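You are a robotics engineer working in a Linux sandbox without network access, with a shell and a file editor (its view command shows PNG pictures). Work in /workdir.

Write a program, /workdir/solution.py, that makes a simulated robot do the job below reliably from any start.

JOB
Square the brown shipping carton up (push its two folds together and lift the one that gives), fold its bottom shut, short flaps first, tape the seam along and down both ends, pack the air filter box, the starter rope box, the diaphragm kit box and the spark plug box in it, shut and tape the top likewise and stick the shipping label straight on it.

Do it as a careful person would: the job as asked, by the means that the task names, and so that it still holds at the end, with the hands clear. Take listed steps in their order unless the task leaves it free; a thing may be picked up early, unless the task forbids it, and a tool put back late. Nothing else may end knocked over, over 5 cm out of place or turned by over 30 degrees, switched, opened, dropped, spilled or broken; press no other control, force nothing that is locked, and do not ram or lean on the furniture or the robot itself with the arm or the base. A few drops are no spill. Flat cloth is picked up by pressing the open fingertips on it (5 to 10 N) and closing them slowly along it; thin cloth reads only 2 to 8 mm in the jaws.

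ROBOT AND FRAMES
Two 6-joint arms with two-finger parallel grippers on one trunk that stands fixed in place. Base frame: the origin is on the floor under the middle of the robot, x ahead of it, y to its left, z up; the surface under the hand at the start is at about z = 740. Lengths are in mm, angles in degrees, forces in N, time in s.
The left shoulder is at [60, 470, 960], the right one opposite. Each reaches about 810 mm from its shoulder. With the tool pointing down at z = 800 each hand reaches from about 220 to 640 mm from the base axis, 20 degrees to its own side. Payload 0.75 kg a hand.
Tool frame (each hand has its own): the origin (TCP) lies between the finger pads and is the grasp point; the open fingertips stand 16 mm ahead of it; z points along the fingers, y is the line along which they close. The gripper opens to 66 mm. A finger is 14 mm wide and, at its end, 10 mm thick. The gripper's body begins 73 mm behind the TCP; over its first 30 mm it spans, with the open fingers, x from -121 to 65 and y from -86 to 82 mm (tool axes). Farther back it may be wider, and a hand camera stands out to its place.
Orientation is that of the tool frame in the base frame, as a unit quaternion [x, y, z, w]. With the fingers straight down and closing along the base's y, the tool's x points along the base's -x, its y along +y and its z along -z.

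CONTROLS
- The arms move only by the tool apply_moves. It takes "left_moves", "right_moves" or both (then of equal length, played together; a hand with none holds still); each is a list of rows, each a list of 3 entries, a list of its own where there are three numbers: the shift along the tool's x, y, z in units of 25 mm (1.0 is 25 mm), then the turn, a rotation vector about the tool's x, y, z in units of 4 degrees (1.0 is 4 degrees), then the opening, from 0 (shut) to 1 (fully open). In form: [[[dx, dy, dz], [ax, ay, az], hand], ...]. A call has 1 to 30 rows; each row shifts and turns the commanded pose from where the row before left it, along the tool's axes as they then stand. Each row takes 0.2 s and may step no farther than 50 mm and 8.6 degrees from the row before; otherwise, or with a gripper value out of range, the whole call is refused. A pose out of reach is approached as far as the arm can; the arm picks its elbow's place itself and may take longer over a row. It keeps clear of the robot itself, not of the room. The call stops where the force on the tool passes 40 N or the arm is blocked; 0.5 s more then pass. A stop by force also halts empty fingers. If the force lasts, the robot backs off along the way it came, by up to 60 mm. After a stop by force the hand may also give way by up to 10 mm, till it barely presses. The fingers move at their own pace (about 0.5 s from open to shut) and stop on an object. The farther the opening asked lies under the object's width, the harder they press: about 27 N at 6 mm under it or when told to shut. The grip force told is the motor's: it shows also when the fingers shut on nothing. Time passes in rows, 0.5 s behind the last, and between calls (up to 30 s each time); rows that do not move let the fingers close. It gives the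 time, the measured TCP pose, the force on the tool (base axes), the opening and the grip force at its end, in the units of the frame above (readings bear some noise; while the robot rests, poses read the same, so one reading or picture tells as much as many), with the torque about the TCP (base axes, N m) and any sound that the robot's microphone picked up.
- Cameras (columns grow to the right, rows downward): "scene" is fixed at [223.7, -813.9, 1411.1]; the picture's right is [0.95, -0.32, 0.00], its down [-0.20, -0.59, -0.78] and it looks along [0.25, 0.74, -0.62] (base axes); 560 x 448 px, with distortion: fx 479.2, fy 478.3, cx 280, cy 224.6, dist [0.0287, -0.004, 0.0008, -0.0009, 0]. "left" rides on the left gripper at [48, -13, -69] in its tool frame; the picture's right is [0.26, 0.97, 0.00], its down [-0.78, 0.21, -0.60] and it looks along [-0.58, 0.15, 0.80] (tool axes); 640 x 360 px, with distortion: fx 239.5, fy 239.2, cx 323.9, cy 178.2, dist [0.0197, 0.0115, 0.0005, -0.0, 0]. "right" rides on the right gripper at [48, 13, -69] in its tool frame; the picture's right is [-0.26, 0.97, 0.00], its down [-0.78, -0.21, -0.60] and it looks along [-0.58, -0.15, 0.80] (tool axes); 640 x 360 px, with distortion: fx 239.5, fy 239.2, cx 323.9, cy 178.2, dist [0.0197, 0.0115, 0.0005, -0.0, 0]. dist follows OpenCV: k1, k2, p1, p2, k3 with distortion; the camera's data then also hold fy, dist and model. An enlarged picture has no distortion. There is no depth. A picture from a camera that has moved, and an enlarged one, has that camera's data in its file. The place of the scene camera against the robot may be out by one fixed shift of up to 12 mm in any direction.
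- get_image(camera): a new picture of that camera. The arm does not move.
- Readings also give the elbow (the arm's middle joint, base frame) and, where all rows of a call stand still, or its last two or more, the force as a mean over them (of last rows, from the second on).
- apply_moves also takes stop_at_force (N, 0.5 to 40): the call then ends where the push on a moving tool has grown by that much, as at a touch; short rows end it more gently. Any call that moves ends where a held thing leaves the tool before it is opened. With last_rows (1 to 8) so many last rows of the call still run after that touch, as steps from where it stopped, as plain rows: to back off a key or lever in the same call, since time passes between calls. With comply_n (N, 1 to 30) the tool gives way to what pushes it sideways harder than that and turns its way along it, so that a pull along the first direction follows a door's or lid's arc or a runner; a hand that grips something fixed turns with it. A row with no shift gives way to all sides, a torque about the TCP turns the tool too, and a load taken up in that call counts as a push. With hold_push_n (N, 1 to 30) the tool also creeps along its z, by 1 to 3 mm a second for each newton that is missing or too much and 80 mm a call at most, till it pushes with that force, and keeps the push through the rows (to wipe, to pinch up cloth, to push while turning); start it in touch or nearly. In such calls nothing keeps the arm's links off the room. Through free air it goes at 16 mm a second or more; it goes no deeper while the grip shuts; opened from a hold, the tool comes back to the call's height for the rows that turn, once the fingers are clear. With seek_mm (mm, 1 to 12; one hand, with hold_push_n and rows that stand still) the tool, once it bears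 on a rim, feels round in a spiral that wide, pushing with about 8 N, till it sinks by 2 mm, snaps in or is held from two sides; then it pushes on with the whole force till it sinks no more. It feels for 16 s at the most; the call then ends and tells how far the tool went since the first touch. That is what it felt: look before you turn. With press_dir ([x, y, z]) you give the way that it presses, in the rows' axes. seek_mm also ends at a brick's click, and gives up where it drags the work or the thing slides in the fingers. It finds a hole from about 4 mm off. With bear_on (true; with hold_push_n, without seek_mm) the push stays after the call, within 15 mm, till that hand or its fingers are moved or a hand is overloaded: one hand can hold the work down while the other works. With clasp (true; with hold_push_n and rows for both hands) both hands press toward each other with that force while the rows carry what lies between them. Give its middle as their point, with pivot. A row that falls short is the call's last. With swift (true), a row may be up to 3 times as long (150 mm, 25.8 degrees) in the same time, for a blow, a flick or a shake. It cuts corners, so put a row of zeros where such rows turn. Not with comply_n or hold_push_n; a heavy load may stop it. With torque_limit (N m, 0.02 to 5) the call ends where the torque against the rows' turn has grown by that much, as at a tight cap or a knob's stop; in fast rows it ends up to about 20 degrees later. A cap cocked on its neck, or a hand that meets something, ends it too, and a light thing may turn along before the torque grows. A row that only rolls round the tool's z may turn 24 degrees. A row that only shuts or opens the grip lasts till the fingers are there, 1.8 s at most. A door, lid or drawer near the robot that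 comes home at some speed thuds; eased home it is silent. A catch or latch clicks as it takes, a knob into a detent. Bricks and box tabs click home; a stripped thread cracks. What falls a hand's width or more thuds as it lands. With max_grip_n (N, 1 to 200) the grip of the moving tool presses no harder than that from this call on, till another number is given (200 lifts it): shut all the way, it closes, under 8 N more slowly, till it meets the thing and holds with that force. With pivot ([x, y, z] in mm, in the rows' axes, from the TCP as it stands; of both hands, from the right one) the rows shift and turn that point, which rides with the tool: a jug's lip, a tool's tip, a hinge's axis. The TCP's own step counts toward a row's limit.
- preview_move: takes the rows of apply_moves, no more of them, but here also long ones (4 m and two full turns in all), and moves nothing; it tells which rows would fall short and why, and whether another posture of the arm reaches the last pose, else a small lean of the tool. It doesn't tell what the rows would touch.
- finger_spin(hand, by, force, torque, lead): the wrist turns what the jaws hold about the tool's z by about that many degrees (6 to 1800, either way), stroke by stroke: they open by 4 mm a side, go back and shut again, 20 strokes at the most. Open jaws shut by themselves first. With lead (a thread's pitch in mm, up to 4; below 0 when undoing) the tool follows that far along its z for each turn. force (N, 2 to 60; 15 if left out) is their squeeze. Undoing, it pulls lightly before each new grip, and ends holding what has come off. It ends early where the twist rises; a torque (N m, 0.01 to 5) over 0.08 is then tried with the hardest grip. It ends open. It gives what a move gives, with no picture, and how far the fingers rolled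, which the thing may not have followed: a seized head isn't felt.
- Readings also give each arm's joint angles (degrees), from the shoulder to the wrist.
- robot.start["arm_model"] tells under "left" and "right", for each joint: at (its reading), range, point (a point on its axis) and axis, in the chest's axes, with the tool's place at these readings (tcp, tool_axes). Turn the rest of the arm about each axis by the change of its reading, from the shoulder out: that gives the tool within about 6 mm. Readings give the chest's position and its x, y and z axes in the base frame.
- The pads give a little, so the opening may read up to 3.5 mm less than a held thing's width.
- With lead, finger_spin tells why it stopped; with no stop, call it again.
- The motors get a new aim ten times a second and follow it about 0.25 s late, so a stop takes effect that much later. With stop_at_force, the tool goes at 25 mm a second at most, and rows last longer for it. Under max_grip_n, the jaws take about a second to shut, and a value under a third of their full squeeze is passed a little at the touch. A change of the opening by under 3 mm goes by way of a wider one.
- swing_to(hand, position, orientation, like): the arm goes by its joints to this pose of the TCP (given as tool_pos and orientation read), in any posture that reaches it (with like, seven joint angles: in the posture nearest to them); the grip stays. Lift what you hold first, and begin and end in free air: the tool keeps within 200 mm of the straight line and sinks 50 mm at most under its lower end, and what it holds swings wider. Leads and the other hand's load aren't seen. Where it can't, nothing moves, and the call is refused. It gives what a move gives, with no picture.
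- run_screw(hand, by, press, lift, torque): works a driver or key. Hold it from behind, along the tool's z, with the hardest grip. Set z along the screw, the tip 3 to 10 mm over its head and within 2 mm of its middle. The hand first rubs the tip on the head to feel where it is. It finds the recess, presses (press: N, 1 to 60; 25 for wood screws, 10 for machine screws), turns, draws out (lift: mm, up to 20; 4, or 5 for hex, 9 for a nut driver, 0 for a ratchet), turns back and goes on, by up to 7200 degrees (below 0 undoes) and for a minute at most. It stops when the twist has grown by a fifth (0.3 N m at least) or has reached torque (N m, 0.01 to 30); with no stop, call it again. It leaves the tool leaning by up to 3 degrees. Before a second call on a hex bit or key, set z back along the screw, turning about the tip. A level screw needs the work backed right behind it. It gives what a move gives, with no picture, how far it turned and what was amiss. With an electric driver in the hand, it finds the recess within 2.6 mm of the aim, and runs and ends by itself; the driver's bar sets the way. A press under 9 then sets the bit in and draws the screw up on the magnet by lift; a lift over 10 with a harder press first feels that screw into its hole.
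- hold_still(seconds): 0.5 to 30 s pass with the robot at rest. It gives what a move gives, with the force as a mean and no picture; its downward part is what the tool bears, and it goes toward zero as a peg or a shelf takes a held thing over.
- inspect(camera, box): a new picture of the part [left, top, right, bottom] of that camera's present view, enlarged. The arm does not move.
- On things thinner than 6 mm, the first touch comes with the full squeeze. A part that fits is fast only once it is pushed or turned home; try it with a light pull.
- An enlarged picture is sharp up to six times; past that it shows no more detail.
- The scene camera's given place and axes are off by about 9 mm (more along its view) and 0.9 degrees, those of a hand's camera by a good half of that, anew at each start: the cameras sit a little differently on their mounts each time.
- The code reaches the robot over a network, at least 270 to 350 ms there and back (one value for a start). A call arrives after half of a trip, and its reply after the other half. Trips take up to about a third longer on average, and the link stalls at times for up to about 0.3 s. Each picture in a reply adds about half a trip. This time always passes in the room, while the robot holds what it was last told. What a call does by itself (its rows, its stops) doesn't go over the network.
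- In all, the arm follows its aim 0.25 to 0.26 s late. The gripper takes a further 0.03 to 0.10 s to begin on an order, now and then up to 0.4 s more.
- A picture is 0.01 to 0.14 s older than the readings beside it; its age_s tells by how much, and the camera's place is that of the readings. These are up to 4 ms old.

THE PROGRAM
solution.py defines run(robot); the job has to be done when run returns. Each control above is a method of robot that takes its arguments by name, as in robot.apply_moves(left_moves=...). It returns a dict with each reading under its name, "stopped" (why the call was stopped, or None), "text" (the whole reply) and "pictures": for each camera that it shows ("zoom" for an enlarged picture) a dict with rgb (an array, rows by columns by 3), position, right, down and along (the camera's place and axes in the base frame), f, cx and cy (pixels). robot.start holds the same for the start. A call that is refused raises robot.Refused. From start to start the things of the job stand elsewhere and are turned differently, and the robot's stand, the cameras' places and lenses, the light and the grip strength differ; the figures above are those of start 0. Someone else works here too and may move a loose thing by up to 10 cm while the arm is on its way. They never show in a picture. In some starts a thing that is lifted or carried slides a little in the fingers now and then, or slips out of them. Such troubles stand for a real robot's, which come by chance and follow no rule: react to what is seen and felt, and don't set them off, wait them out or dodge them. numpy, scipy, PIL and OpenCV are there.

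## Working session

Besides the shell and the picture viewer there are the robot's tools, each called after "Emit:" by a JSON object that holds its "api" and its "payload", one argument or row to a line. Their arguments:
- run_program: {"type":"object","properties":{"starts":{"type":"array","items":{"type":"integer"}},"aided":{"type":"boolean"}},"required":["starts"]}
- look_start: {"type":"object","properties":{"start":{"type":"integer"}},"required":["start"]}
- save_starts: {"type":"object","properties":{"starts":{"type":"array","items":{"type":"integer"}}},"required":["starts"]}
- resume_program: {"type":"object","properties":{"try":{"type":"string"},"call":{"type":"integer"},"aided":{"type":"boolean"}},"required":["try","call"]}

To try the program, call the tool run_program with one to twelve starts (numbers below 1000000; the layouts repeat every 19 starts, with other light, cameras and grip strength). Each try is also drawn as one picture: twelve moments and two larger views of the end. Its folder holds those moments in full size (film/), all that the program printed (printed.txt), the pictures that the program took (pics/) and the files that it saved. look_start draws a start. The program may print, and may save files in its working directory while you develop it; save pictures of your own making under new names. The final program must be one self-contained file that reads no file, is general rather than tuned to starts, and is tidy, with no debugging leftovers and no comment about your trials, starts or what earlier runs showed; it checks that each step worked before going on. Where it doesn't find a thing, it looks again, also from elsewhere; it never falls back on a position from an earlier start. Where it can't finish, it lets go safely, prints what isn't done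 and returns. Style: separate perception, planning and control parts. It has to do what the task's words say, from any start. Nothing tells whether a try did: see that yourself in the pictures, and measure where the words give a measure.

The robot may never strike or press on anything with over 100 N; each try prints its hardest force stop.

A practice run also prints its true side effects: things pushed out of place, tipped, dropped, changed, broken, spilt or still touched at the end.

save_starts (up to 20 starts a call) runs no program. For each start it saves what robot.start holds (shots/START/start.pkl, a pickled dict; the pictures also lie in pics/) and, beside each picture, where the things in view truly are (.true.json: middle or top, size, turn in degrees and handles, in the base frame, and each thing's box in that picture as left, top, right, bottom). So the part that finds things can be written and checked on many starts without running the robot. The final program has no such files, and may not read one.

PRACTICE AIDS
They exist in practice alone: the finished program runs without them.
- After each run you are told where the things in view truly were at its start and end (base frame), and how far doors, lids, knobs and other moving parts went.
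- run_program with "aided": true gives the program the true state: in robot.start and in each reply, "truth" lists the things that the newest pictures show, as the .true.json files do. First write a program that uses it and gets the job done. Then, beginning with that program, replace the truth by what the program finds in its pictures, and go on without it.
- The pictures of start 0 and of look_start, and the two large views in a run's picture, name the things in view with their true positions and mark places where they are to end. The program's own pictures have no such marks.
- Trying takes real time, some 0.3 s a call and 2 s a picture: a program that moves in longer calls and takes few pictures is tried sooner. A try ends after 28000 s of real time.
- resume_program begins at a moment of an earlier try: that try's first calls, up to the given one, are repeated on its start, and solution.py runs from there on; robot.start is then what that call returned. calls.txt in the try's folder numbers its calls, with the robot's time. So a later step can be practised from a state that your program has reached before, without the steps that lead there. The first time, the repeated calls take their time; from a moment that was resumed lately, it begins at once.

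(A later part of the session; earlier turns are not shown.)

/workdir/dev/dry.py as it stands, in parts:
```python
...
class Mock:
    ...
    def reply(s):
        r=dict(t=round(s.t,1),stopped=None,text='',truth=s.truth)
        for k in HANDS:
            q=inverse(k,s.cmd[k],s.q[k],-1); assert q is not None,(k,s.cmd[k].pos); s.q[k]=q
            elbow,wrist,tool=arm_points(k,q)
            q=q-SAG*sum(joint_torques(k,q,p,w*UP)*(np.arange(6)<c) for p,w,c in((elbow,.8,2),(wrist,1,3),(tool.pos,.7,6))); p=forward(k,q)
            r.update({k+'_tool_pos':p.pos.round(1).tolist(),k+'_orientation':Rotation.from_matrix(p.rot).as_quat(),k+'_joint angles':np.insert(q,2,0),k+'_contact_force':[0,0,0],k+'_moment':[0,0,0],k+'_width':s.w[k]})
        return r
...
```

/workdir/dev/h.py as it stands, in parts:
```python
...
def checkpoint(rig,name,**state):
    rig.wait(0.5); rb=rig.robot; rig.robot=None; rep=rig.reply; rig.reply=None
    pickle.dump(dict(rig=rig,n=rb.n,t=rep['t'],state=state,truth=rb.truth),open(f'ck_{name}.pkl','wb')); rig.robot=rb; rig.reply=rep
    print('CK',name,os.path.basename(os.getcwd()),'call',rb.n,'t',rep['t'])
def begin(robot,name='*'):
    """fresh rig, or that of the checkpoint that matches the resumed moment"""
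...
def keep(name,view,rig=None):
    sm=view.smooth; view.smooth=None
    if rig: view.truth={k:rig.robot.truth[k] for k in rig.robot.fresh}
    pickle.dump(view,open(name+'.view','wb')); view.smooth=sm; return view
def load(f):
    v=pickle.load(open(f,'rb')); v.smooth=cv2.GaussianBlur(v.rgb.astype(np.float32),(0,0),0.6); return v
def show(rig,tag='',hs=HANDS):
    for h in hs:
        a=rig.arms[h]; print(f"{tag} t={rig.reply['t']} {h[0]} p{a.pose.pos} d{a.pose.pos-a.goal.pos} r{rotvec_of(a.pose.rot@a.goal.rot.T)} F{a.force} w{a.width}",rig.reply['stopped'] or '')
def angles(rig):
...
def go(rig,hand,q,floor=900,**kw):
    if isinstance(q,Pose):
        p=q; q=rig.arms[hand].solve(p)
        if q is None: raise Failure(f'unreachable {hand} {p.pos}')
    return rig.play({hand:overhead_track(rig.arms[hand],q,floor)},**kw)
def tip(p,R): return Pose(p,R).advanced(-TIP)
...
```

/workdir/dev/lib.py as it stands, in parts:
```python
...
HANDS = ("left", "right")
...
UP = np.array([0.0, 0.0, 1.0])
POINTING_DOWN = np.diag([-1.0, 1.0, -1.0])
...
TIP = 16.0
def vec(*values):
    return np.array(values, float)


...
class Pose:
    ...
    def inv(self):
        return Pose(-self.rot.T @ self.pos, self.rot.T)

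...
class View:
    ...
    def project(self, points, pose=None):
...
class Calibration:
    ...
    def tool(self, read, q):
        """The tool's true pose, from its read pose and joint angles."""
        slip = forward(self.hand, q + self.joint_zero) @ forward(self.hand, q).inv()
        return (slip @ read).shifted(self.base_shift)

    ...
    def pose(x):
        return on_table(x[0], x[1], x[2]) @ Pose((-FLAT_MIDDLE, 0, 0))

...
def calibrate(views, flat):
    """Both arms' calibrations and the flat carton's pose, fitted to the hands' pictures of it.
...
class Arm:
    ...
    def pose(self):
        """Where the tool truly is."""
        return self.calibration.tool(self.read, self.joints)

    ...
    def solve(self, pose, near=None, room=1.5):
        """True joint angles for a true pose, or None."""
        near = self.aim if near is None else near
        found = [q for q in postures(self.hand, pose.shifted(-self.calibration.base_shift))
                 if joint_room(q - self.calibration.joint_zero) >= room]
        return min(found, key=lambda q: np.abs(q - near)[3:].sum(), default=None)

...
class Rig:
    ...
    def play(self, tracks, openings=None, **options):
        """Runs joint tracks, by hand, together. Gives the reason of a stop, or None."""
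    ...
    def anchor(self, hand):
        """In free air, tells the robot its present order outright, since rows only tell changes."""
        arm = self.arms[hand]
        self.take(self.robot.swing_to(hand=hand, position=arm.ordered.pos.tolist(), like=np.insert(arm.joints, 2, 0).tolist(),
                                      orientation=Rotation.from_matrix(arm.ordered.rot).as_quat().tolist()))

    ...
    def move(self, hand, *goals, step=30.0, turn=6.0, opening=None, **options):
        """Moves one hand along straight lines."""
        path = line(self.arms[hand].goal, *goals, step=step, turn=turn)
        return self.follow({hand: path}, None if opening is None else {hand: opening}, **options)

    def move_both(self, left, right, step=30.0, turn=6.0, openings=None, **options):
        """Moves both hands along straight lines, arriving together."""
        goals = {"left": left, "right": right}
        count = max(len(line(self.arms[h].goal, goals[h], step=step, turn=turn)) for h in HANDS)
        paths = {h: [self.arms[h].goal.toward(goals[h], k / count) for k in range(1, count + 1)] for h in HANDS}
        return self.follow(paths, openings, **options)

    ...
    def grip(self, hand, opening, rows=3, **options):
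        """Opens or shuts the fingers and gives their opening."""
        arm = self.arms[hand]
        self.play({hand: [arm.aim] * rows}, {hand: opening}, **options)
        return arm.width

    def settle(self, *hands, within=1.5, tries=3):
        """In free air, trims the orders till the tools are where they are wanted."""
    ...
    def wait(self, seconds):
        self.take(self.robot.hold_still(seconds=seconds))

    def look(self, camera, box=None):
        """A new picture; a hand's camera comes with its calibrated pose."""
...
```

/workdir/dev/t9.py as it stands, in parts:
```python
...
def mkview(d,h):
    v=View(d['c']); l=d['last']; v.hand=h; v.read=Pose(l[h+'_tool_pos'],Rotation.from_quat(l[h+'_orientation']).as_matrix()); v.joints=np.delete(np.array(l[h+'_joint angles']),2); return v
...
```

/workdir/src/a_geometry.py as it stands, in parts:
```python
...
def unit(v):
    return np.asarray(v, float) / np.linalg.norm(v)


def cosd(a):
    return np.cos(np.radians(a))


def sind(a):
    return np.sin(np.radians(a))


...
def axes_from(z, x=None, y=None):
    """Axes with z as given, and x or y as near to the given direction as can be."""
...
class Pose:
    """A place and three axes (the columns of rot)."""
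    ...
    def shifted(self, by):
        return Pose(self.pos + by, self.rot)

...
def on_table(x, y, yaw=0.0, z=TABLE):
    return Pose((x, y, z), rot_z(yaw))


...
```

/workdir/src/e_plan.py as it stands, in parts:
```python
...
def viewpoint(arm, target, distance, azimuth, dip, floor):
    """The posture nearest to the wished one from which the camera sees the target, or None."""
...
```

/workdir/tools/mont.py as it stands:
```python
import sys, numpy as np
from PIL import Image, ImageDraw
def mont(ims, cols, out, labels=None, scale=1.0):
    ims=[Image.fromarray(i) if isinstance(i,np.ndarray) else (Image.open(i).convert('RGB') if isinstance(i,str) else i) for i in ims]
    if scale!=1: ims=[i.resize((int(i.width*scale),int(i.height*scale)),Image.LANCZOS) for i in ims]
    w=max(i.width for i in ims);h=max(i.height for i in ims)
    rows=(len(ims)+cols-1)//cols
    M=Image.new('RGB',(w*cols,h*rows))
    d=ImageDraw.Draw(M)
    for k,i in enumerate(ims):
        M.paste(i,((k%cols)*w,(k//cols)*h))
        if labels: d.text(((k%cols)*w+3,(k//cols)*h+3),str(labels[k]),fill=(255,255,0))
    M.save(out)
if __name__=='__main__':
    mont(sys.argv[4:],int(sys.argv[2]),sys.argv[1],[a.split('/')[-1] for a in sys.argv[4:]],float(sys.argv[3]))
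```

Emit:
{"api": "resume_program", "payload": {
  "try": "017_start14",
  "call": 63,
  "aided": true
}}

```text
start 14: the program ran to its end; ended at 151 s after 10 calls; force stops 0; side effects: parcel right is still touched; parcel back is still touched; parcel left is still touched; picture: runs/018_start14/film.png
truly, at the start (base frame, mm): brown shipping carton middle [405.0, 55.0, 742.0], turned -90.0 degrees; air filter box middle [289.0, 320.0, 757.0], turned -90.0 degrees; brown shipping carton inside top [360.0, 55.0, 818.0], turned -90.0 degrees; starter rope box middle [523.0, 217.0, 755.0], turned -177.0 degrees; diaphragm kit box middle [615.0, 103.0, 751.0], turned -94.0 degrees; spark plug box middle [427.0, 308.0, 753.0], turned 22.0 degrees; shipping label middle [605.0, -170.0, 815.0], turned -90.0 degrees; brown shipping carton back bottom flap middle [316.0, -95.0, 751.0], turned to 0.0 degrees (shut 90.0, open 0.0); brown shipping carton back wall middle [405.0, -95.0, 751.0], turned to 178.0 degrees (shut 90.0, open 0.0); brown shipping carton back top flap middle [494.0, -95.0, 751.0], turned to 0.0 degrees (shut 90.0, open 0.0); brown shipping carton front bottom flap middle [316.0, 55.0, 742.0], turned to 0.0 degrees (shut 90.0, open 0.0); brown shipping carton left bottom flap middle [320.0, 90.0, 748.0], turned to 0.0 degrees (shut 90.0, open 0.0); brown shipping carton left wall middle [405.0, 90.0, 748.0], turned to 2.0 degrees (shut 90.0, open 0.0); brown shipping carton front top flap middle [494.0, 55.0, 742.0], turned to 0.0 degrees (shut 90.0, open 0.0); brown shipping carton left top flap middle [490.0, 90.0, 748.0], turned to 0.0 degrees (shut 90.0, open 0.0); red tape gun middle [449.0, -346.0, 769.0],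 turned 10.0 degrees
truly, at the end (base frame, mm): brown shipping carton middle [407.0, 54.0, 742.0], turned -90.0 degrees; air filter box middle [289.0, 320.0, 757.0], turned -90.0 degrees; brown shipping carton inside top [362.0, 54.0, 818.0], turned -90.0 degrees; starter rope box middle [523.0, 217.0, 755.0], turned -177.0 degrees; diaphragm kit box middle [615.0, 103.0, 751.0], turned -94.0 degrees; spark plug box middle [427.0, 308.0, 753.0], turned 22.0 degrees; shipping label middle [605.0, -170.0, 815.0], turned -90.0 degrees; brown shipping carton left wall middle [407.0, 94.0, 770.0], turned to 19.5 degrees (shut 90.0, open 0.0); brown shipping carton right wall middle [406.0, -127.0, 767.0], turned to 19.4 degrees (shut 90.0, open 0.0); brown shipping carton left top flap middle [491.0, 94.0, 770.0], turned to 0.0 degrees (shut 90.0, open 0.0); brown shipping carton left bottom flap middle [322.0, 94.0, 770.0], turned to 0.0 degrees (shut 90.0, open 0.0); brown shipping carton back wall middle [406.0, -87.0, 796.0], turned to 160.6 degrees (shut 90.0, open 0.0); brown shipping carton right top flap middle [491.0, -127.0, 767.0], turned to -0.0 degrees (shut 90.0, open 0.0); brown shipping carton right bottom flap middle [322.0, -127.0, 767.0], turned to -0.0 degrees (shut 90.0, open 0.0); brown shipping carton front top flap middle [495.0, 54.0, 742.0], turned to 0.1 degrees (shut 90.0, open 0.0); brown shipping carton front bottom flap middle [318.0, 54.0, 742.0], turned to 0.1 degrees (shut 90.0, open 0.0)
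truly, parts that move: brown shipping carton back bottom flap turns from 90 (shut) to 0 (open) degrees: 0 at the start, 0 to 0 on the way, 0 at the end; brown shipping carton back wall turns from 90 (shut) to 0 (open) degrees: 178 at the start, 160.6 to 178 on the way, 160.6 at the end; brown shipping carton back top flap turns from 90 (shut) to 0 (open) degrees: 0 at the start, 0 to 0 on the way, 0 at the end; brown shipping carton front bottom flap turns from 90 (shut) to 0 (open) degrees: 0 at the start, 0 to 0.1 on the way, 0.1 at the end; brown shipping carton left bottom flap turns from 90 (shut) to 0 (open) degrees: 0 at the start, 0 to 0 on the way, 0 at the end; brown shipping carton left wall turns from 90 (shut) to 0 (open) degrees: 2 at the start, 2 to 19.5 on the way, 19.5 at the end; brown shipping carton front top flap turns from 90 (shut) to 0 (open) degrees: 0 at the start, 0 to 0.1 on the way, 0.1 at the end; brown shipping carton left top flap turns from 90 (shut) to 0 (open) degrees: 0 at the start, 0 to 0 on the way, 0 at the end
resumed 017_start14/ck_near.pkl
push10 t=143.3 r p[ 402.6 -221.4  757.9] d[ 1.2 -0.9 -1. ] r[ 0.  -0.4 -0. ] F[ -2.7 -13.    2.7] w65.9 
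rW=2 lW=2 bW=178 B[l0 r-0 f0] T[l0 f0] c[406, 54, 742] y-90 t0
push22 t=144.5 r p[ 402.6 -220.5  758.4] d[ 1.2 -0.1 -0.5] r[ 0.3 -0.3  0. ] F[ -2.8 -23.9   2.8] w65.9 
rW=2 lW=2 bW=178 B[l0 r-0 f0] T[l0 f0] c[406, 55, 742] y-90 t0
th4 t=145.7 r p[ 401.5 -219.8  766.3] d[ 0.1  0.3 -0. ] r[ 0.5  0.3 -0.1] F[  0.4 -24.1  -3.8] w65.9 
rW=5 lW=5 bW=175 B[l0 r-0 f0] T[l0 f0] c[406, 55, 742] y-90 t0 174.9
th8 t=147.0 r p[ 403.4 -218.2  779. ] d[2.  0.8 2.3] r[ 0.8 -0.1  0.1] F[ -0.2 -21.2  -2.2] w65.9 
rW=10 lW=10 bW=170 B[l0 r-0 f0] T[l0 f0] c[406, 55, 742] y-90 t0 169.6
th12 t=148.2 r p[ 403.6 -215.8  790.2] d[2.2 1.3 3.2] r[ 0.9 -0.2  0.1] F[ -0.8 -21.3  -1. ] w65.9 
rW=15 lW=15 bW=165 B[l0 r-0 f0] T[l0 f0] c[407, 54, 742] y-90 t0 165.2
th16 t=149.5 r p[ 403.4 -212.8  801.3] d[1.9 1.9 4.1] r[ 1.  -0.2  0. ] F[ -0.9 -20.1   0.7] w65.9 
rW=19 lW=19 bW=161 B[l0 r-0 f0] T[l0 f0] c[407, 54, 742] y-90 t0 160.9
```

```bash
cd /workdir; cat > solution.py <<'EOF'
import sys; sys.path.insert(0,'/workdir/dev')
from h import *
def run(robot):
    rig,st=begin(robot,'near'); F=st['flat']
    def P(x,z,lean,s):  # fingertip at carton (x,0,z), leaning outward on side s (+1 right)
        R=axes_from((-s*sind(lean),0,-cosd(lean)),x=(s,0,0))
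        return F@tip((x,0,z),R)
    def squeeze(th,f):
        d=F.rot@unit((220+150*cosd(th),0,150*sind(th))); rig.left.push=(vec(0,0,TIP),f*d*(1,1,0)); rig.right.push=(vec(0,0,TIP),-f*d)
    rig.look('scene')
    for f in (10,22):
        squeeze(0,f); rig.play({h:[rig.arms[h].aim]*2 for h in HANDS})
    def W(th,r=135,off=7): return P(110+r*cosd(th)+off*sind(th),3.5+r*sind(th)-off*cosd(th),70,1)
    def A(th): return P(110+150*cosd(th)+5,2+150*sind(th),30+max(0,th-16)*.7,1)
    for th,f in ((8,22),(16,14),(30,8),(45,5),(60,4)):
        squeeze(th,f); rig.move_both(rig.left.goal,A(th),step=10); print(th,rig.right.force,angles(rig))
    rig.left.push=rig.right.push=None
    rig.move_both(P(-116,6,45,-1),A(60),step=10)
    rig.move('right',P(260,110,70,1),step=10); print('rel',angles(rig)); rig.wait(3); print('rel',angles(rig)); rig.look('scene')
    for top in (90,110,130):
        th=rig.robot.truth['back wall']['now']; th=180-th
        rig.move('right',W(th,off=25),step=20); rig.move('right',*[W(t) for t in np.arange(th,top+1,5)],W(top),step=15); print(top,rig.right.force,rig.left.force,angles(rig)); rig.look('scene')
        rig.move('right',*[W(t) for t in np.arange(top,top-45,-5)],step=15); print('rel',angles(rig)); rig.wait(3); print('rel',angles(rig))
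    rig.look('scene'); checkpoint(rig,'sq',flat=F)
EOF
cd dev; python3 dry.py 017_start14 near | tail -1
```

```text
dry ok, t 58 call 63
```

Emit:
{"api": "resume_program", "payload": {
  "try": "017_start14",
  "call": 63,
  "aided": true
}}

```text
start 14: the program ran to its end; ended at 200 s after 29 calls; force stops 0; side effects: parcel right is still touched; parcel left is still touched; picture: runs/019_start14/film.png
truly, at the start (base frame, mm): brown shipping carton middle [405.0, 55.0, 742.0], turned -90.0 degrees; air filter box middle [289.0, 320.0, 757.0], turned -90.0 degrees; brown shipping carton inside top [360.0, 55.0, 818.0], turned -90.0 degrees; starter rope box middle [523.0, 217.0, 755.0], turned -177.0 degrees; diaphragm kit box middle [615.0, 103.0, 751.0], turned -94.0 degrees; spark plug box middle [427.0, 308.0, 753.0], turned 22.0 degrees; shipping label middle [605.0, -170.0, 815.0], turned -90.0 degrees; brown shipping carton back bottom flap middle [316.0, -95.0, 751.0], turned to 0.0 degrees (shut 90.0, open 0.0); brown shipping carton back wall middle [405.0, -95.0, 751.0], turned to 178.0 degrees (shut 90.0, open 0.0); brown shipping carton back top flap middle [494.0, -95.0, 751.0], turned to 0.0 degrees (shut 90.0, open 0.0); brown shipping carton front bottom flap middle [316.0, 55.0, 742.0], turned to 0.0 degrees (shut 90.0, open 0.0); brown shipping carton left bottom flap middle [320.0, 90.0, 748.0], turned to 0.0 degrees (shut 90.0, open 0.0); brown shipping carton left wall middle [405.0, 90.0, 748.0], turned to 2.0 degrees (shut 90.0, open 0.0); brown shipping carton front top flap middle [494.0, 55.0, 742.0], turned to 0.0 degrees (shut 90.0, open 0.0); brown shipping carton left top flap middle [490.0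, 90.0, 748.0], turned to 0.0 degrees (shut 90.0, open 0.0); red tape gun middle [449.0, -346.0, 769.0], turned 10.0 degrees
truly, at the end (base frame, mm): brown shipping carton middle [408.0, 64.0, 785.0], turned -91.0 degrees; air filter box middle [289.0, 320.0, 757.0], turned -90.0 degrees; brown shipping carton inside top [364.0, 96.0, 856.0], turned -91.0 degrees; starter rope box middle [528.0, 244.0, 755.0], turned -174.0 degrees; diaphragm kit box middle [615.0, 103.0, 751.0], turned -94.0 degrees; spark plug box middle [427.0, 308.0, 753.0], turned 22.0 degrees; shipping label middle [605.0, -170.0, 815.0], turned -90.0 degrees; brown shipping carton right wall middle [406.0, -63.0, 901.0], turned to 46.8 degrees (shut 90.0, open 0.0); brown shipping carton left wall middle [409.0, 142.0, 815.0], turned to 46.8 degrees (shut 90.0, open 0.0); brown shipping carton right top flap middle [490.0, -65.0, 900.0], turned to -0.0 degrees (shut 90.0, open 0.0); brown shipping carton right bottom flap middle [321.0, -61.0, 900.0], turned to -0.0 degrees (shut 90.0, open 0.0); brown shipping carton back wall middle [407.0, 15.0, 930.0], turned to 133.2 degrees (shut 90.0, open 0.0); brown shipping carton left bottom flap middle [325.0, 144.0, 815.0], turned to 0.0 degrees (shut 90.0, open 0.0); brown shipping carton left top flap middle [494.0, 141.0, 815.0], turned to 0.1 degrees (shut 90.0, open 0.0); brown shipping carton back top flap middle [496.0, 13.0, 930.0], turned to 0.0 degrees (shut 90.0, open 0.0); brown shipping carton back bottom flap middle [318.0, 17.0, 930.0], turned to 0.0 degrees (shut 90.0, open 0.0)
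truly, parts that move: brown shipping carton back bottom flap turns from 90 (shut) to 0 (open) degrees: 0 at the start, 0 to 0 on the way, 0 at the end; brown shipping carton back wall turns from 90 (shut) to 0 (open) degrees: 178 at the start, 93.5 to 178 on the way, 133.2 at the end; brown shipping carton back top flap turns from 90 (shut) to 0 (open) degrees: 0 at the start, 0 to 0 on the way, 0 at the end; brown shipping carton front bottom flap turns from 90 (shut) to 0 (open) degrees: 0 at the start, 0 to 0.1 on the way, 0.1 at the end; brown shipping carton left bottom flap turns from 90 (shut) to 0 (open) degrees: 0 at the start, 0 to 0 on the way, 0 at the end; brown shipping carton left wall turns from 90 (shut) to 0 (open) degrees: 2 at the start, 2 to 86.5 on the way, 46.8 at the end; brown shipping carton front top flap turns from 90 (shut) to 0 (open) degrees: 0 at the start, 0 to 0 on the way, 0 at the end; brown shipping carton left top flap turns from 90 (shut) to 0 (open) degrees: 0 at the start, 0 to 0.1 on the way, 0.1 at the end
resumed 017_start14/ck_near.pkl
8 [  1.5 -22.8  -2. ] rW=10 lW=10 bW=170 B[l0 r-0] T[l0 r-0 f0] c[406, 54, 742] y-90 t0
16 [  0.2 -13.1  -2.2] rW=18 lW=18 bW=162 B[l0 r-0] T[l0 r-0 f0] c[406, 54, 742] y-90 t0
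30 [ 6.2 -4.3 -2.1] rW=31 lW=31 bW=149 B[l0 r-0 f0] T[l0 r-0 f0] c[406, 53, 743] y-90 t1
45 [ 4.6 -4.  -1.4] rW=42 lW=42 bW=138 B[l0 r-0 f0] T[l0 r-0 f0] c[407, 53, 745] y-90 t2
60 [-3.1 -6.4  2. ] rW=59 lW=60 bW=121 B[l0 r-0 f0] T[l0 r-0 f0] c[408, 51, 743] y-90 t1
rel rW=17 lW=17 bW=163 B[l0 r-0 f0] T[l0 r-0 f0] c[406, 59, 742] y-90 t0
rel rW=17 lW=17 bW=163 B[l0 r-0 f0] T[l0 r-0 f0] c[406, 59, 742] y-90 t0
90 [-3.7 -3.9  2.2] [-0.3  5.   4.6] rW=86 lW=86 bW=94 B[l0 r-0 f0 b0] T[l0 r-0] c[411, 61, 742] y-90 t0
rel rW=48 lW=48 bW=132 B[l0 r-0 f0 b0] T[l0 r-0] c[411, 64, 742] y-90 t0
rel rW=48 lW=48 bW=132 B[l0 r-0 f0 b0] T[l0 r-0] c[411, 64, 742] y-90 t0
110 [ -5.1 -16.5   7. ] [ 1.4 11.8  5.6] rW=75 lW=75 bW=105 B[l0 r-0 f0] T[l0 r-0 f0] c[427, 76, 774] y-87 t17
rel rW=45 lW=45 bW=135 B[l0 r-0 b0] T[l0 r-0 b0] c[407, 59, 766] y-90 t13
rel rW=45 lW=45 bW=135 B[l0 r-0 b0] T[l0 r-0 b0] c[407, 59, 765] y-90 t12
130 [ -6.3 -31.1   8.2] [ 1.1 22.3  8.5] rW=78 lW=78 bW=102 B[l0 r-0 f0] T[l0 r-0 f0] c[450, 95, 768] y-84 t14
rel rW=48 lW=48 bW=132 B[l0 r-0 b0] T[l0 r-0 b0] c[408, 64, 785] y-91 t23
rel rW=47 lW=47 bW=133 B[l0 r-0 b0] T[l0 r-0 b0] c[408, 64, 785] y-91 t23
CK sq 019_start14 call 92 t 200.3
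```

```bash
cd /workdir; d=$(ls -d runs/* | tail -1); python3 tools/mont.py v/a.png 3 1 $(ls $d/pics/*.png | tail -5)
```

```text
(no output)
```

View /workdir/v/a.png

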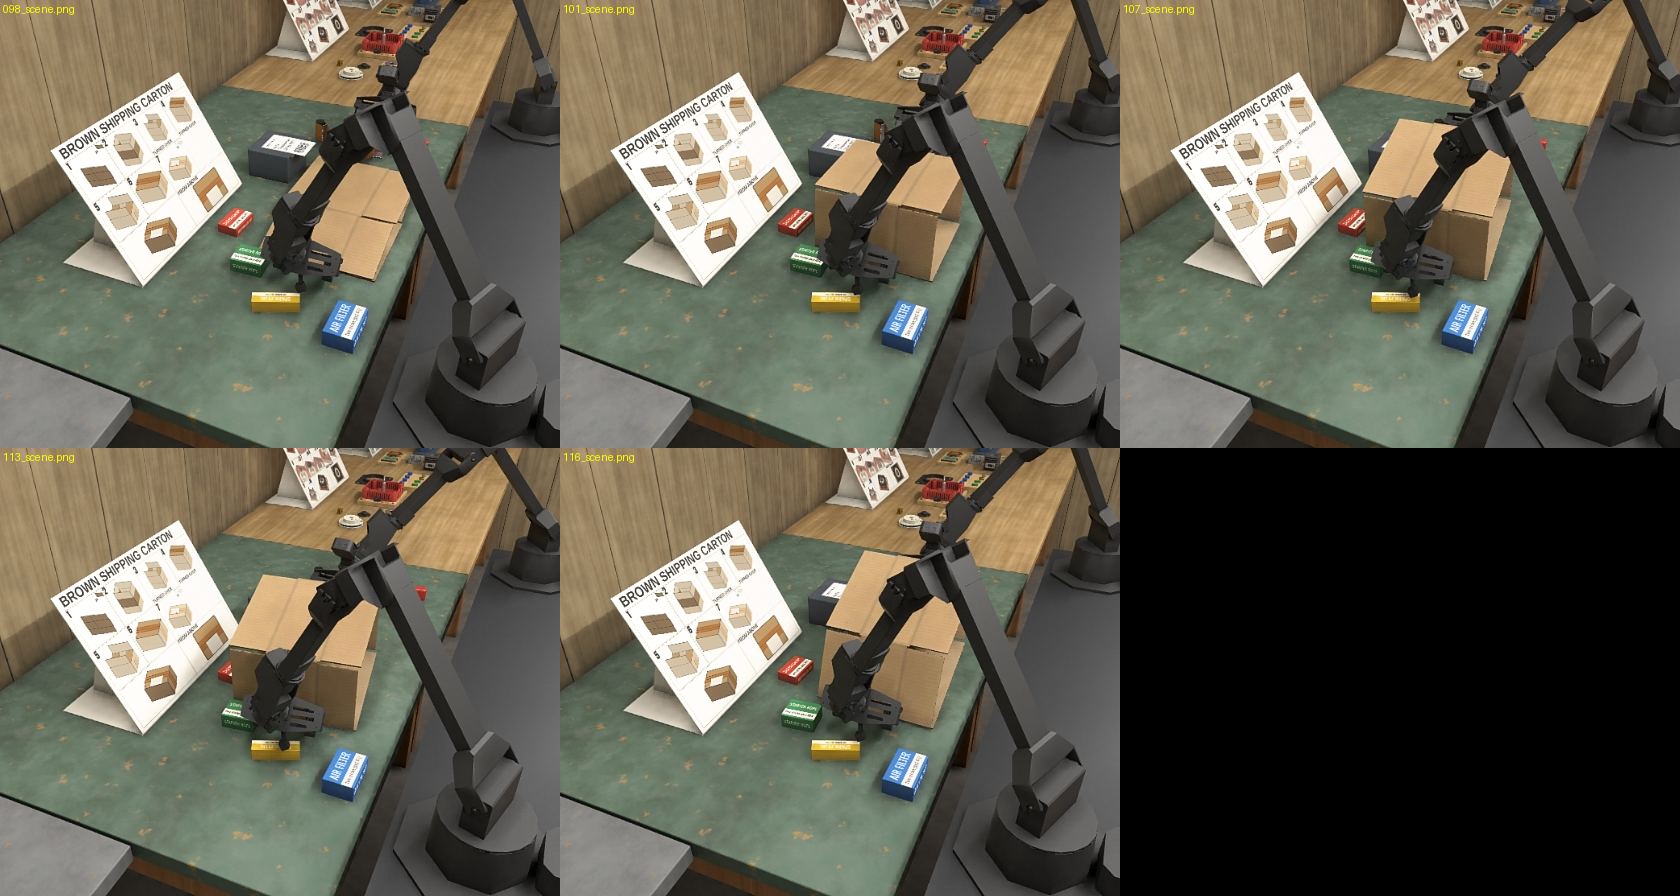

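```bash
cd /workdir; cat >> dev/h.py <<'EOF'
def zoom(rig,hand,v,p,half=53):
    c=v.project(p); c=np.clip(c,(half,half*9/16),(640-half,360-half*9/16)); return rig.look(hand,[c[0]-half,c[1]-half*9/16,c[0]+half,c[1]+half*9/16])
def gun_truth(rig):
    g=rig.robot.truth['red tape gun']; return g
EOF
cat > solution.py <<'EOF'
import sys; sys.path.insert(0,'/workdir/dev')
from h import *
def run(robot):
    rig,st=begin(robot,'cal'); F=st['flat']; a=rig.right
    for h in HANDS: rig.anchor(h)
    G=on_table(449,-346,10,769); GRIP=Pose((-55,-17,-10),POINTING_DOWN)
    go(rig,'right',(G@GRIP).shifted(UP*70),850); rig.settle('right'); keep('above',rig.look('right'),rig)
    rig.move('right',G@GRIP,step=15); show(rig,'at',['right']); print('w',rig.grip('right',0,5),rig.reply['right_finger_force']); keep('gripped',rig.look('right'),rig)
    def rel(tag):
        g=gun_truth(rig); print(tag,'centre',a.pose.inv()@g['centre'],'handle',a.pose.inv()@g['handles'][0],g['yaw'],g['tilt'],'w',a.width,'F',a.force,rig.reply['right_moment'])
    rel('gripped')
    rig.move('right',(G@GRIP).shifted(UP*40),step=10); rig.wait(1); rel('lift'); show(rig,'lift',['right']); keep('lifted',rig.look('right'),rig)
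    rig.move('right',(G@GRIP).shifted(UP*200),step=25); rig.wait(1); rel('high')
    def gun(roller,alpha,t=vec(0,1,0)):
        x=-UP*cosd(alpha)-t*sind(alpha); R=axes_from(np.cross(UP,t),x=x)
        return Pose(roller,R)@Pose((-141.5,51,0))@GRIP
    P=gun(vec(400,-180,752+12+60),0); q=a.solve(P); print(q)
    rig.move('right',P); rig.wait(1); rel('vert'); show(rig,'vert',['right']); keep('vert',rig.look('right'),rig)
    go(rig,'left',viewpoint(rig.left,vec(400,-130,775),300,-60,25,800),850); v=rig.look('left'); rig.look('scene')
    checkpoint(rig,'gun',flat=F)
EOF
cd dev; python3 dry.py 008_start14 cal | tail -3
```

```text
resumed 008_start14/ck_cal.pkl
at t=107.0 r p[ 395.2 -372.7  756. ] d[-2.6 -0.4 -3. ] r[-0.2  0.5  0.1] F[0. 0. 0.] w65.9 Traceback (most recent call last):
  File "/workdir/dev/dry.py", line 30, in <module>
    m=Mock(d['rig'],d['t'],d['truth']); runpy.run_path('/workdir/solution.py')['run'](m); print('dry ok, t',round(m.t-d['t']),'call',d['n'])
                                        ~~~~~~~~~~~~~~~~~~~~~~~~~~~~~~~~~~~~~~~~~~~~~^^^
  File "/workdir/solution.py", line 8, in run
    rig.move('right',G@GRIP,step=15); show(rig,'at',['right']); print('w',rig.grip('right',0,5),rig.reply['right_finger_force']); keep('gripped',rig.look('right'),rig)
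                                                                                                ~~~~~~~~~^^^^^^^^^^^^^^^^^^^^^^
KeyError: 'right_finger_force'
```

```bash
cd /workdir; sed -i "s/k+'_width':s.w\[k\]/k+'_width':s.w[k],k+'_finger_force':0/" dev/dry.py; cd dev; python3 dry.py 008_start14 cal | tail -5
```

```text
[  59.7    8.1  131.3 -113.9   70.8  -36.5]
vert centre [-256.2  130.6   37.7] handle [-255.5  163.7  -51.2] 10.0 0 w 0.0 F [0. 0. 0.] [0, 0, 0]
vert t=122.2 r p[ 410.1 -216.7 1025.6] d[ 0.1 -2.7  5.1] r[ 0.3 -0.3 -0.1] F[0. 0. 0.] w0.0 
CK gun 000_start14 call 61 t 126.7
dry ok, t 27 call 39
```

Emit:
{"api": "resume_program", "payload": {
  "try": "008_start14",
  "call": 39,
  "aided": true
}}

```text
start 14: the program ran to its end; ended at 130 s after 19 calls; force stops 0; side effects: parcel gun is still touched; picture: runs/020_start14/film.png
truly, at the start (base frame, mm): brown shipping carton middle [405.0, 55.0, 742.0], turned -90.0 degrees; air filter box middle [289.0, 320.0, 757.0], turned -90.0 degrees; brown shipping carton inside top [360.0, 55.0, 818.0], turned -90.0 degrees; starter rope box middle [523.0, 217.0, 755.0], turned -177.0 degrees; diaphragm kit box middle [615.0, 103.0, 751.0], turned -94.0 degrees; spark plug box middle [427.0, 308.0, 753.0], turned 22.0 degrees; shipping label middle [605.0, -170.0, 815.0], turned -90.0 degrees; brown shipping carton back bottom flap middle [316.0, -95.0, 751.0], turned to 0.0 degrees (shut 90.0, open 0.0); brown shipping carton back wall middle [405.0, -95.0, 751.0], turned to 178.0 degrees (shut 90.0, open 0.0); brown shipping carton back top flap middle [494.0, -95.0, 751.0], turned to 0.0 degrees (shut 90.0, open 0.0); brown shipping carton front bottom flap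 middle [316.0, 55.0, 742.0], turned to 0.0 degrees (shut 90.0, open 0.0); brown shipping carton left bottom flap middle [320.0, 90.0, 748.0], turned to 0.0 degrees (shut 90.0, open 0.0); brown shipping carton left wall middle [405.0, 90.0, 748.0], turned to 2.0 degrees (shut 90.0, open 0.0); brown shipping carton front top flap middle [494.0, 55.0, 742.0], turned to 0.0 degrees (shut 90.0, open 0.0); brown shipping carton left top flap middle [490.0, 90.0, 748.0], turned to 0.0 degrees (shut 90.0, open 0.0); red tape gun middle [449.0, -346.0, 769.0], turned 10.0 degrees
truly, at the end (base frame, mm): brown shipping carton middle [405.0, 55.0, 742.0], turned -90.0 degrees; air filter box middle [289.0, 320.0, 757.0], turned -90.0 degrees; brown shipping carton inside top [360.0, 55.0, 818.0], turned -90.0 degrees; starter rope box middle [523.0, 217.0, 755.0], turned -177.0 degrees; diaphragm kit box middle [615.0, 103.0, 751.0], turned -94.0 degrees; spark plug box middle [427.0, 308.0, 753.0], turned 22.0 degrees; shipping label middle [605.0, -170.0, 815.0], turned -90.0 degrees; red tape gun middle [403.0, -230.0, 965.0], turned 131.0 degrees; brown shipping carton front bottom flap middle [316.0, 55.0, 742.0], turned to 0.0 degrees (shut 90.0, open 0.0); brown shipping carton left bottom flap middle [320.0, 90.0, 748.0], turned to 0.0 degrees (shut 90.0, open 0.0); brown shipping carton left wall middle [405.0, 90.0, 748.0], turned to 2.0 degrees (shut 90.0, open 0.0); brown shipping carton back bottom flap middle [316.0, -95.0, 751.0], turned to 0.0 degrees (shut 90.0, open 0.0); brown shipping carton back wall middle [405.0, -95.0, 751.0], turned to 178.0 degrees (shut 90.0, open 0.0); brown shipping carton left top flap middle [490.0, 90.0, 748.0], turned to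 0.0 degrees (shut 90.0, open 0.0); brown shipping carton front top flap middle [494.0, 55.0, 742.0], turned to 0.0 degrees (shut 90.0, open 0.0); brown shipping carton back top flap middle [494.0, -95.0, 751.0], turned to 0.0 degrees (shut 90.0, open 0.0)
truly, parts that move: brown shipping carton back bottom flap turns from 90 (shut) to 0 (open) degrees: 0 at the start, 0 to 0 on the way, 0 at the end; brown shipping carton back wall turns from 90 (shut) to 0 (open) degrees: 178 at the start, 178 to 178 on the way, 178 at the end; brown shipping carton back top flap turns from 90 (shut) to 0 (open) degrees: 0 at the start, 0 to 0 on the way, 0 at the end; brown shipping carton front bottom flap turns from 90 (shut) to 0 (open) degrees: 0 at the start, 0 to 0 on the way, 0 at the end; brown shipping carton left bottom flap turns from 90 (shut) to 0 (open) degrees: 0 at the start, 0 to 0 on the way, 0 at the end; brown shipping carton left wall turns from 90 (shut) to 0 (open) degrees: 2 at the start, 2 to 2 on the way, 2 at the end; brown shipping carton front top flap turns from 90 (shut) to 0 (open) degrees: 0 at the start, 0 to 0 on the way, 0 at the end; brown shipping carton left top flap turns from 90 (shut) to 0 (open) degrees: 0 at the start, 0 to 0 on the way, 0 at the end
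resumed 008_start14/ck_cal.pkl
at t=104.6 r p[ 397.2 -372.3  759.4] d[-0.6  0.   0.4] r[-0.1  0.   0. ] F[ 2.1 -0.1  1.6] w65.9 
w 21.9 32.9
gripped centre [-56.6  18.8 -10.9] handle [ 37.6   2.6 -10.8] 9.0 0 w 21.9 F [ 0.9 -0.1  3.4] [-0.08, 0.29, -0.04]
lift centre [-56.1  18.8 -10.4] handle [ 37.3   1.7 -10.8] 10.0 1 w 21.9 F [ 0.5  0.2 -8.6] [-0.14, 0.16, 0.02]
lift t=110.3 r p[ 394.8 -373.3  795.6] d[-3.  -1.  -3.4] r[-0.2  1.  -0. ] F[ 0.5  0.2 -8.6] w21.9 
high centre [-55.9  19.1 -10.3] handle [37.5  1.8 -9.9] 10.0 1 w 21.9 F [ 0.5  0.2 -7.6] [-0.06, 0.16, -0.02]
[  59.7    8.1  131.3 -113.9   70.8  -36.5]
vert centre [-49.2  13.7  -4.9] handle [44.7 -1.8 -5.2] 129.0 89 w 21.9 F [ 2.3  5.1 -7.3] [0.13, -0.08, -0.1]
vert t=123.3 r p[ 409.6 -215.6 1014.2] d[-0.4 -1.6 -6.3] r[ 0.3  0.8 -0.1] F[ 2.3  5.1 -7.3] w21.9 
CK gun 020_start14 call 58 t 130.0
```

```bash
cd /workdir; d=$(ls -d runs/* | tail -1); python3 tools/mont.py v/a.png 3 .8 $(ls $d/pics/*.png | tail -6)
```

```text
(no output)
```

View /workdir/v/a.png

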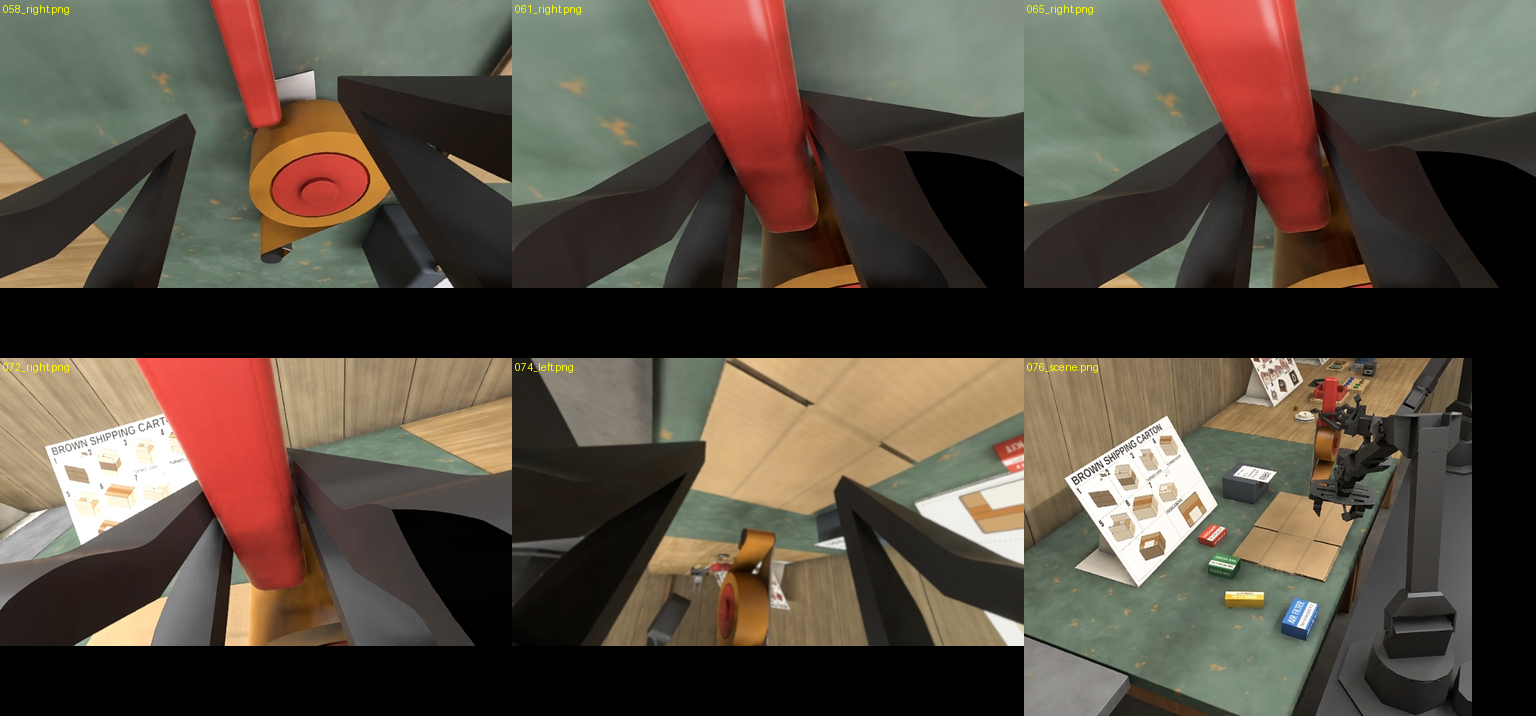

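```bash
cd /workdir/dev; cat > t17.py <<'EOF'
from h import *; from t9 import mkview
np.set_printoptions(precision=2)
V=[mkview(pickle.load(open(f'/workdir/runs/006_start14/{"r" if k<36 else "l"}{k}.pkl','rb')),'right' if k<36 else 'left') for k in range(72)]
arms,flat,fit=calibrate(V[::2],on_table(405,55,-90)); print(flat.pos,flat.yaw)
d=pickle.load(open('/workdir/runs/020_start14/ck_gun.pkl','rb')); old={h:d['rig'].arms[h].calibration for h in HANDS}
for h in HANDS: print(arms[h].values); print(old[h].values)
for n in ('gripped','lifted','vert'):
    v=load(f'/workdir/runs/020_start14/{n}.view'); g=v.truth['red tape gun']; print(n,v.joints,g)
    for c in (arms['right'],old['right']): print('   ',c.tool(v.read,v.joints).inv()@g['handles'][0],c.tool(v.read,v.joints).inv()@g['centre'])
EOF
python3 t17.py
```

```text
[403.44  53.07 740.  ] -90.5547075149787
[ 0.96  0.17  0.01 -1.71 -0.98 -1.31 -2.54  0.1   1.19  0.13 -0.05  0.07 -0.68 -0.07  0.2 ]
[ 0.94  0.07  0.   -1.71 -0.96 -1.34 -3.34 -0.02  1.45  0.1   0.02  0.02 -0.69  0.03 -0.34]
[-0.84 -0.13  0.54  0.83  1.25 -3.67 -7.47 -2.79  7.79  0.41  0.12 -0.15  0.69  0.07 -0.61]
[-0.88 -0.05  0.5   0.77  1.26 -3.74 -7.16 -2.79  7.6   0.46  0.12 -0.18  0.7  -0.02 -0.49]
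gripped [ 17.   25.1 120.2  -0.9  33.   10.1] {'name': 'red tape gun', 'centre': [449.0, -345.0, 769.0], 'size': [307.0, 125.0, 58.0], 'yaw': 9.0, 'tilt': 0, 'foot_top_z': [740.0, 798.0], 'handles': [[359.0, -377.0, 769.0]]}
    [ 37.53   2.1  -10.58] [-56.58  18.46 -10.6 ]
    [ 37.57   2.59 -10.82] [-56.56  18.83 -10.93]
lifted [ 17.   19.4 119.5  -0.6  40.4   9.7] {'name': 'red tape gun', 'centre': [447.0, -345.0, 805.0], 'size': [307.0, 125.0, 58.0], 'yaw': 10.0, 'tilt': 1, 'foot_top_z': [774.0, 837.0], 'handles': [[358.0, -378.0, 807.0]]}
    [ 37.19   1.23 -10.54] [-56.18  18.46 -10.05]
    [ 37.27   1.73 -10.75] [-56.11  18.85 -10.36]
vert [  60.6    8.6  131.1 -114.3   69.3  -32.1] {'name': 'red tape gun', 'centre': [404.0, -229.0, 965.0], 'size': [307.0, 125.0, 58.0], 'yaw': 129.0, 'tilt': 89, 'foot_top_z': [810.0, 1120.0], 'handles': [[405.0, -214.0, 1059.0]]}
    [44.63 -1.9  -4.89] [-49.27  13.75  -4.55]
    [44.74 -1.8  -5.2 ] [-49.2   13.65  -4.89]
```

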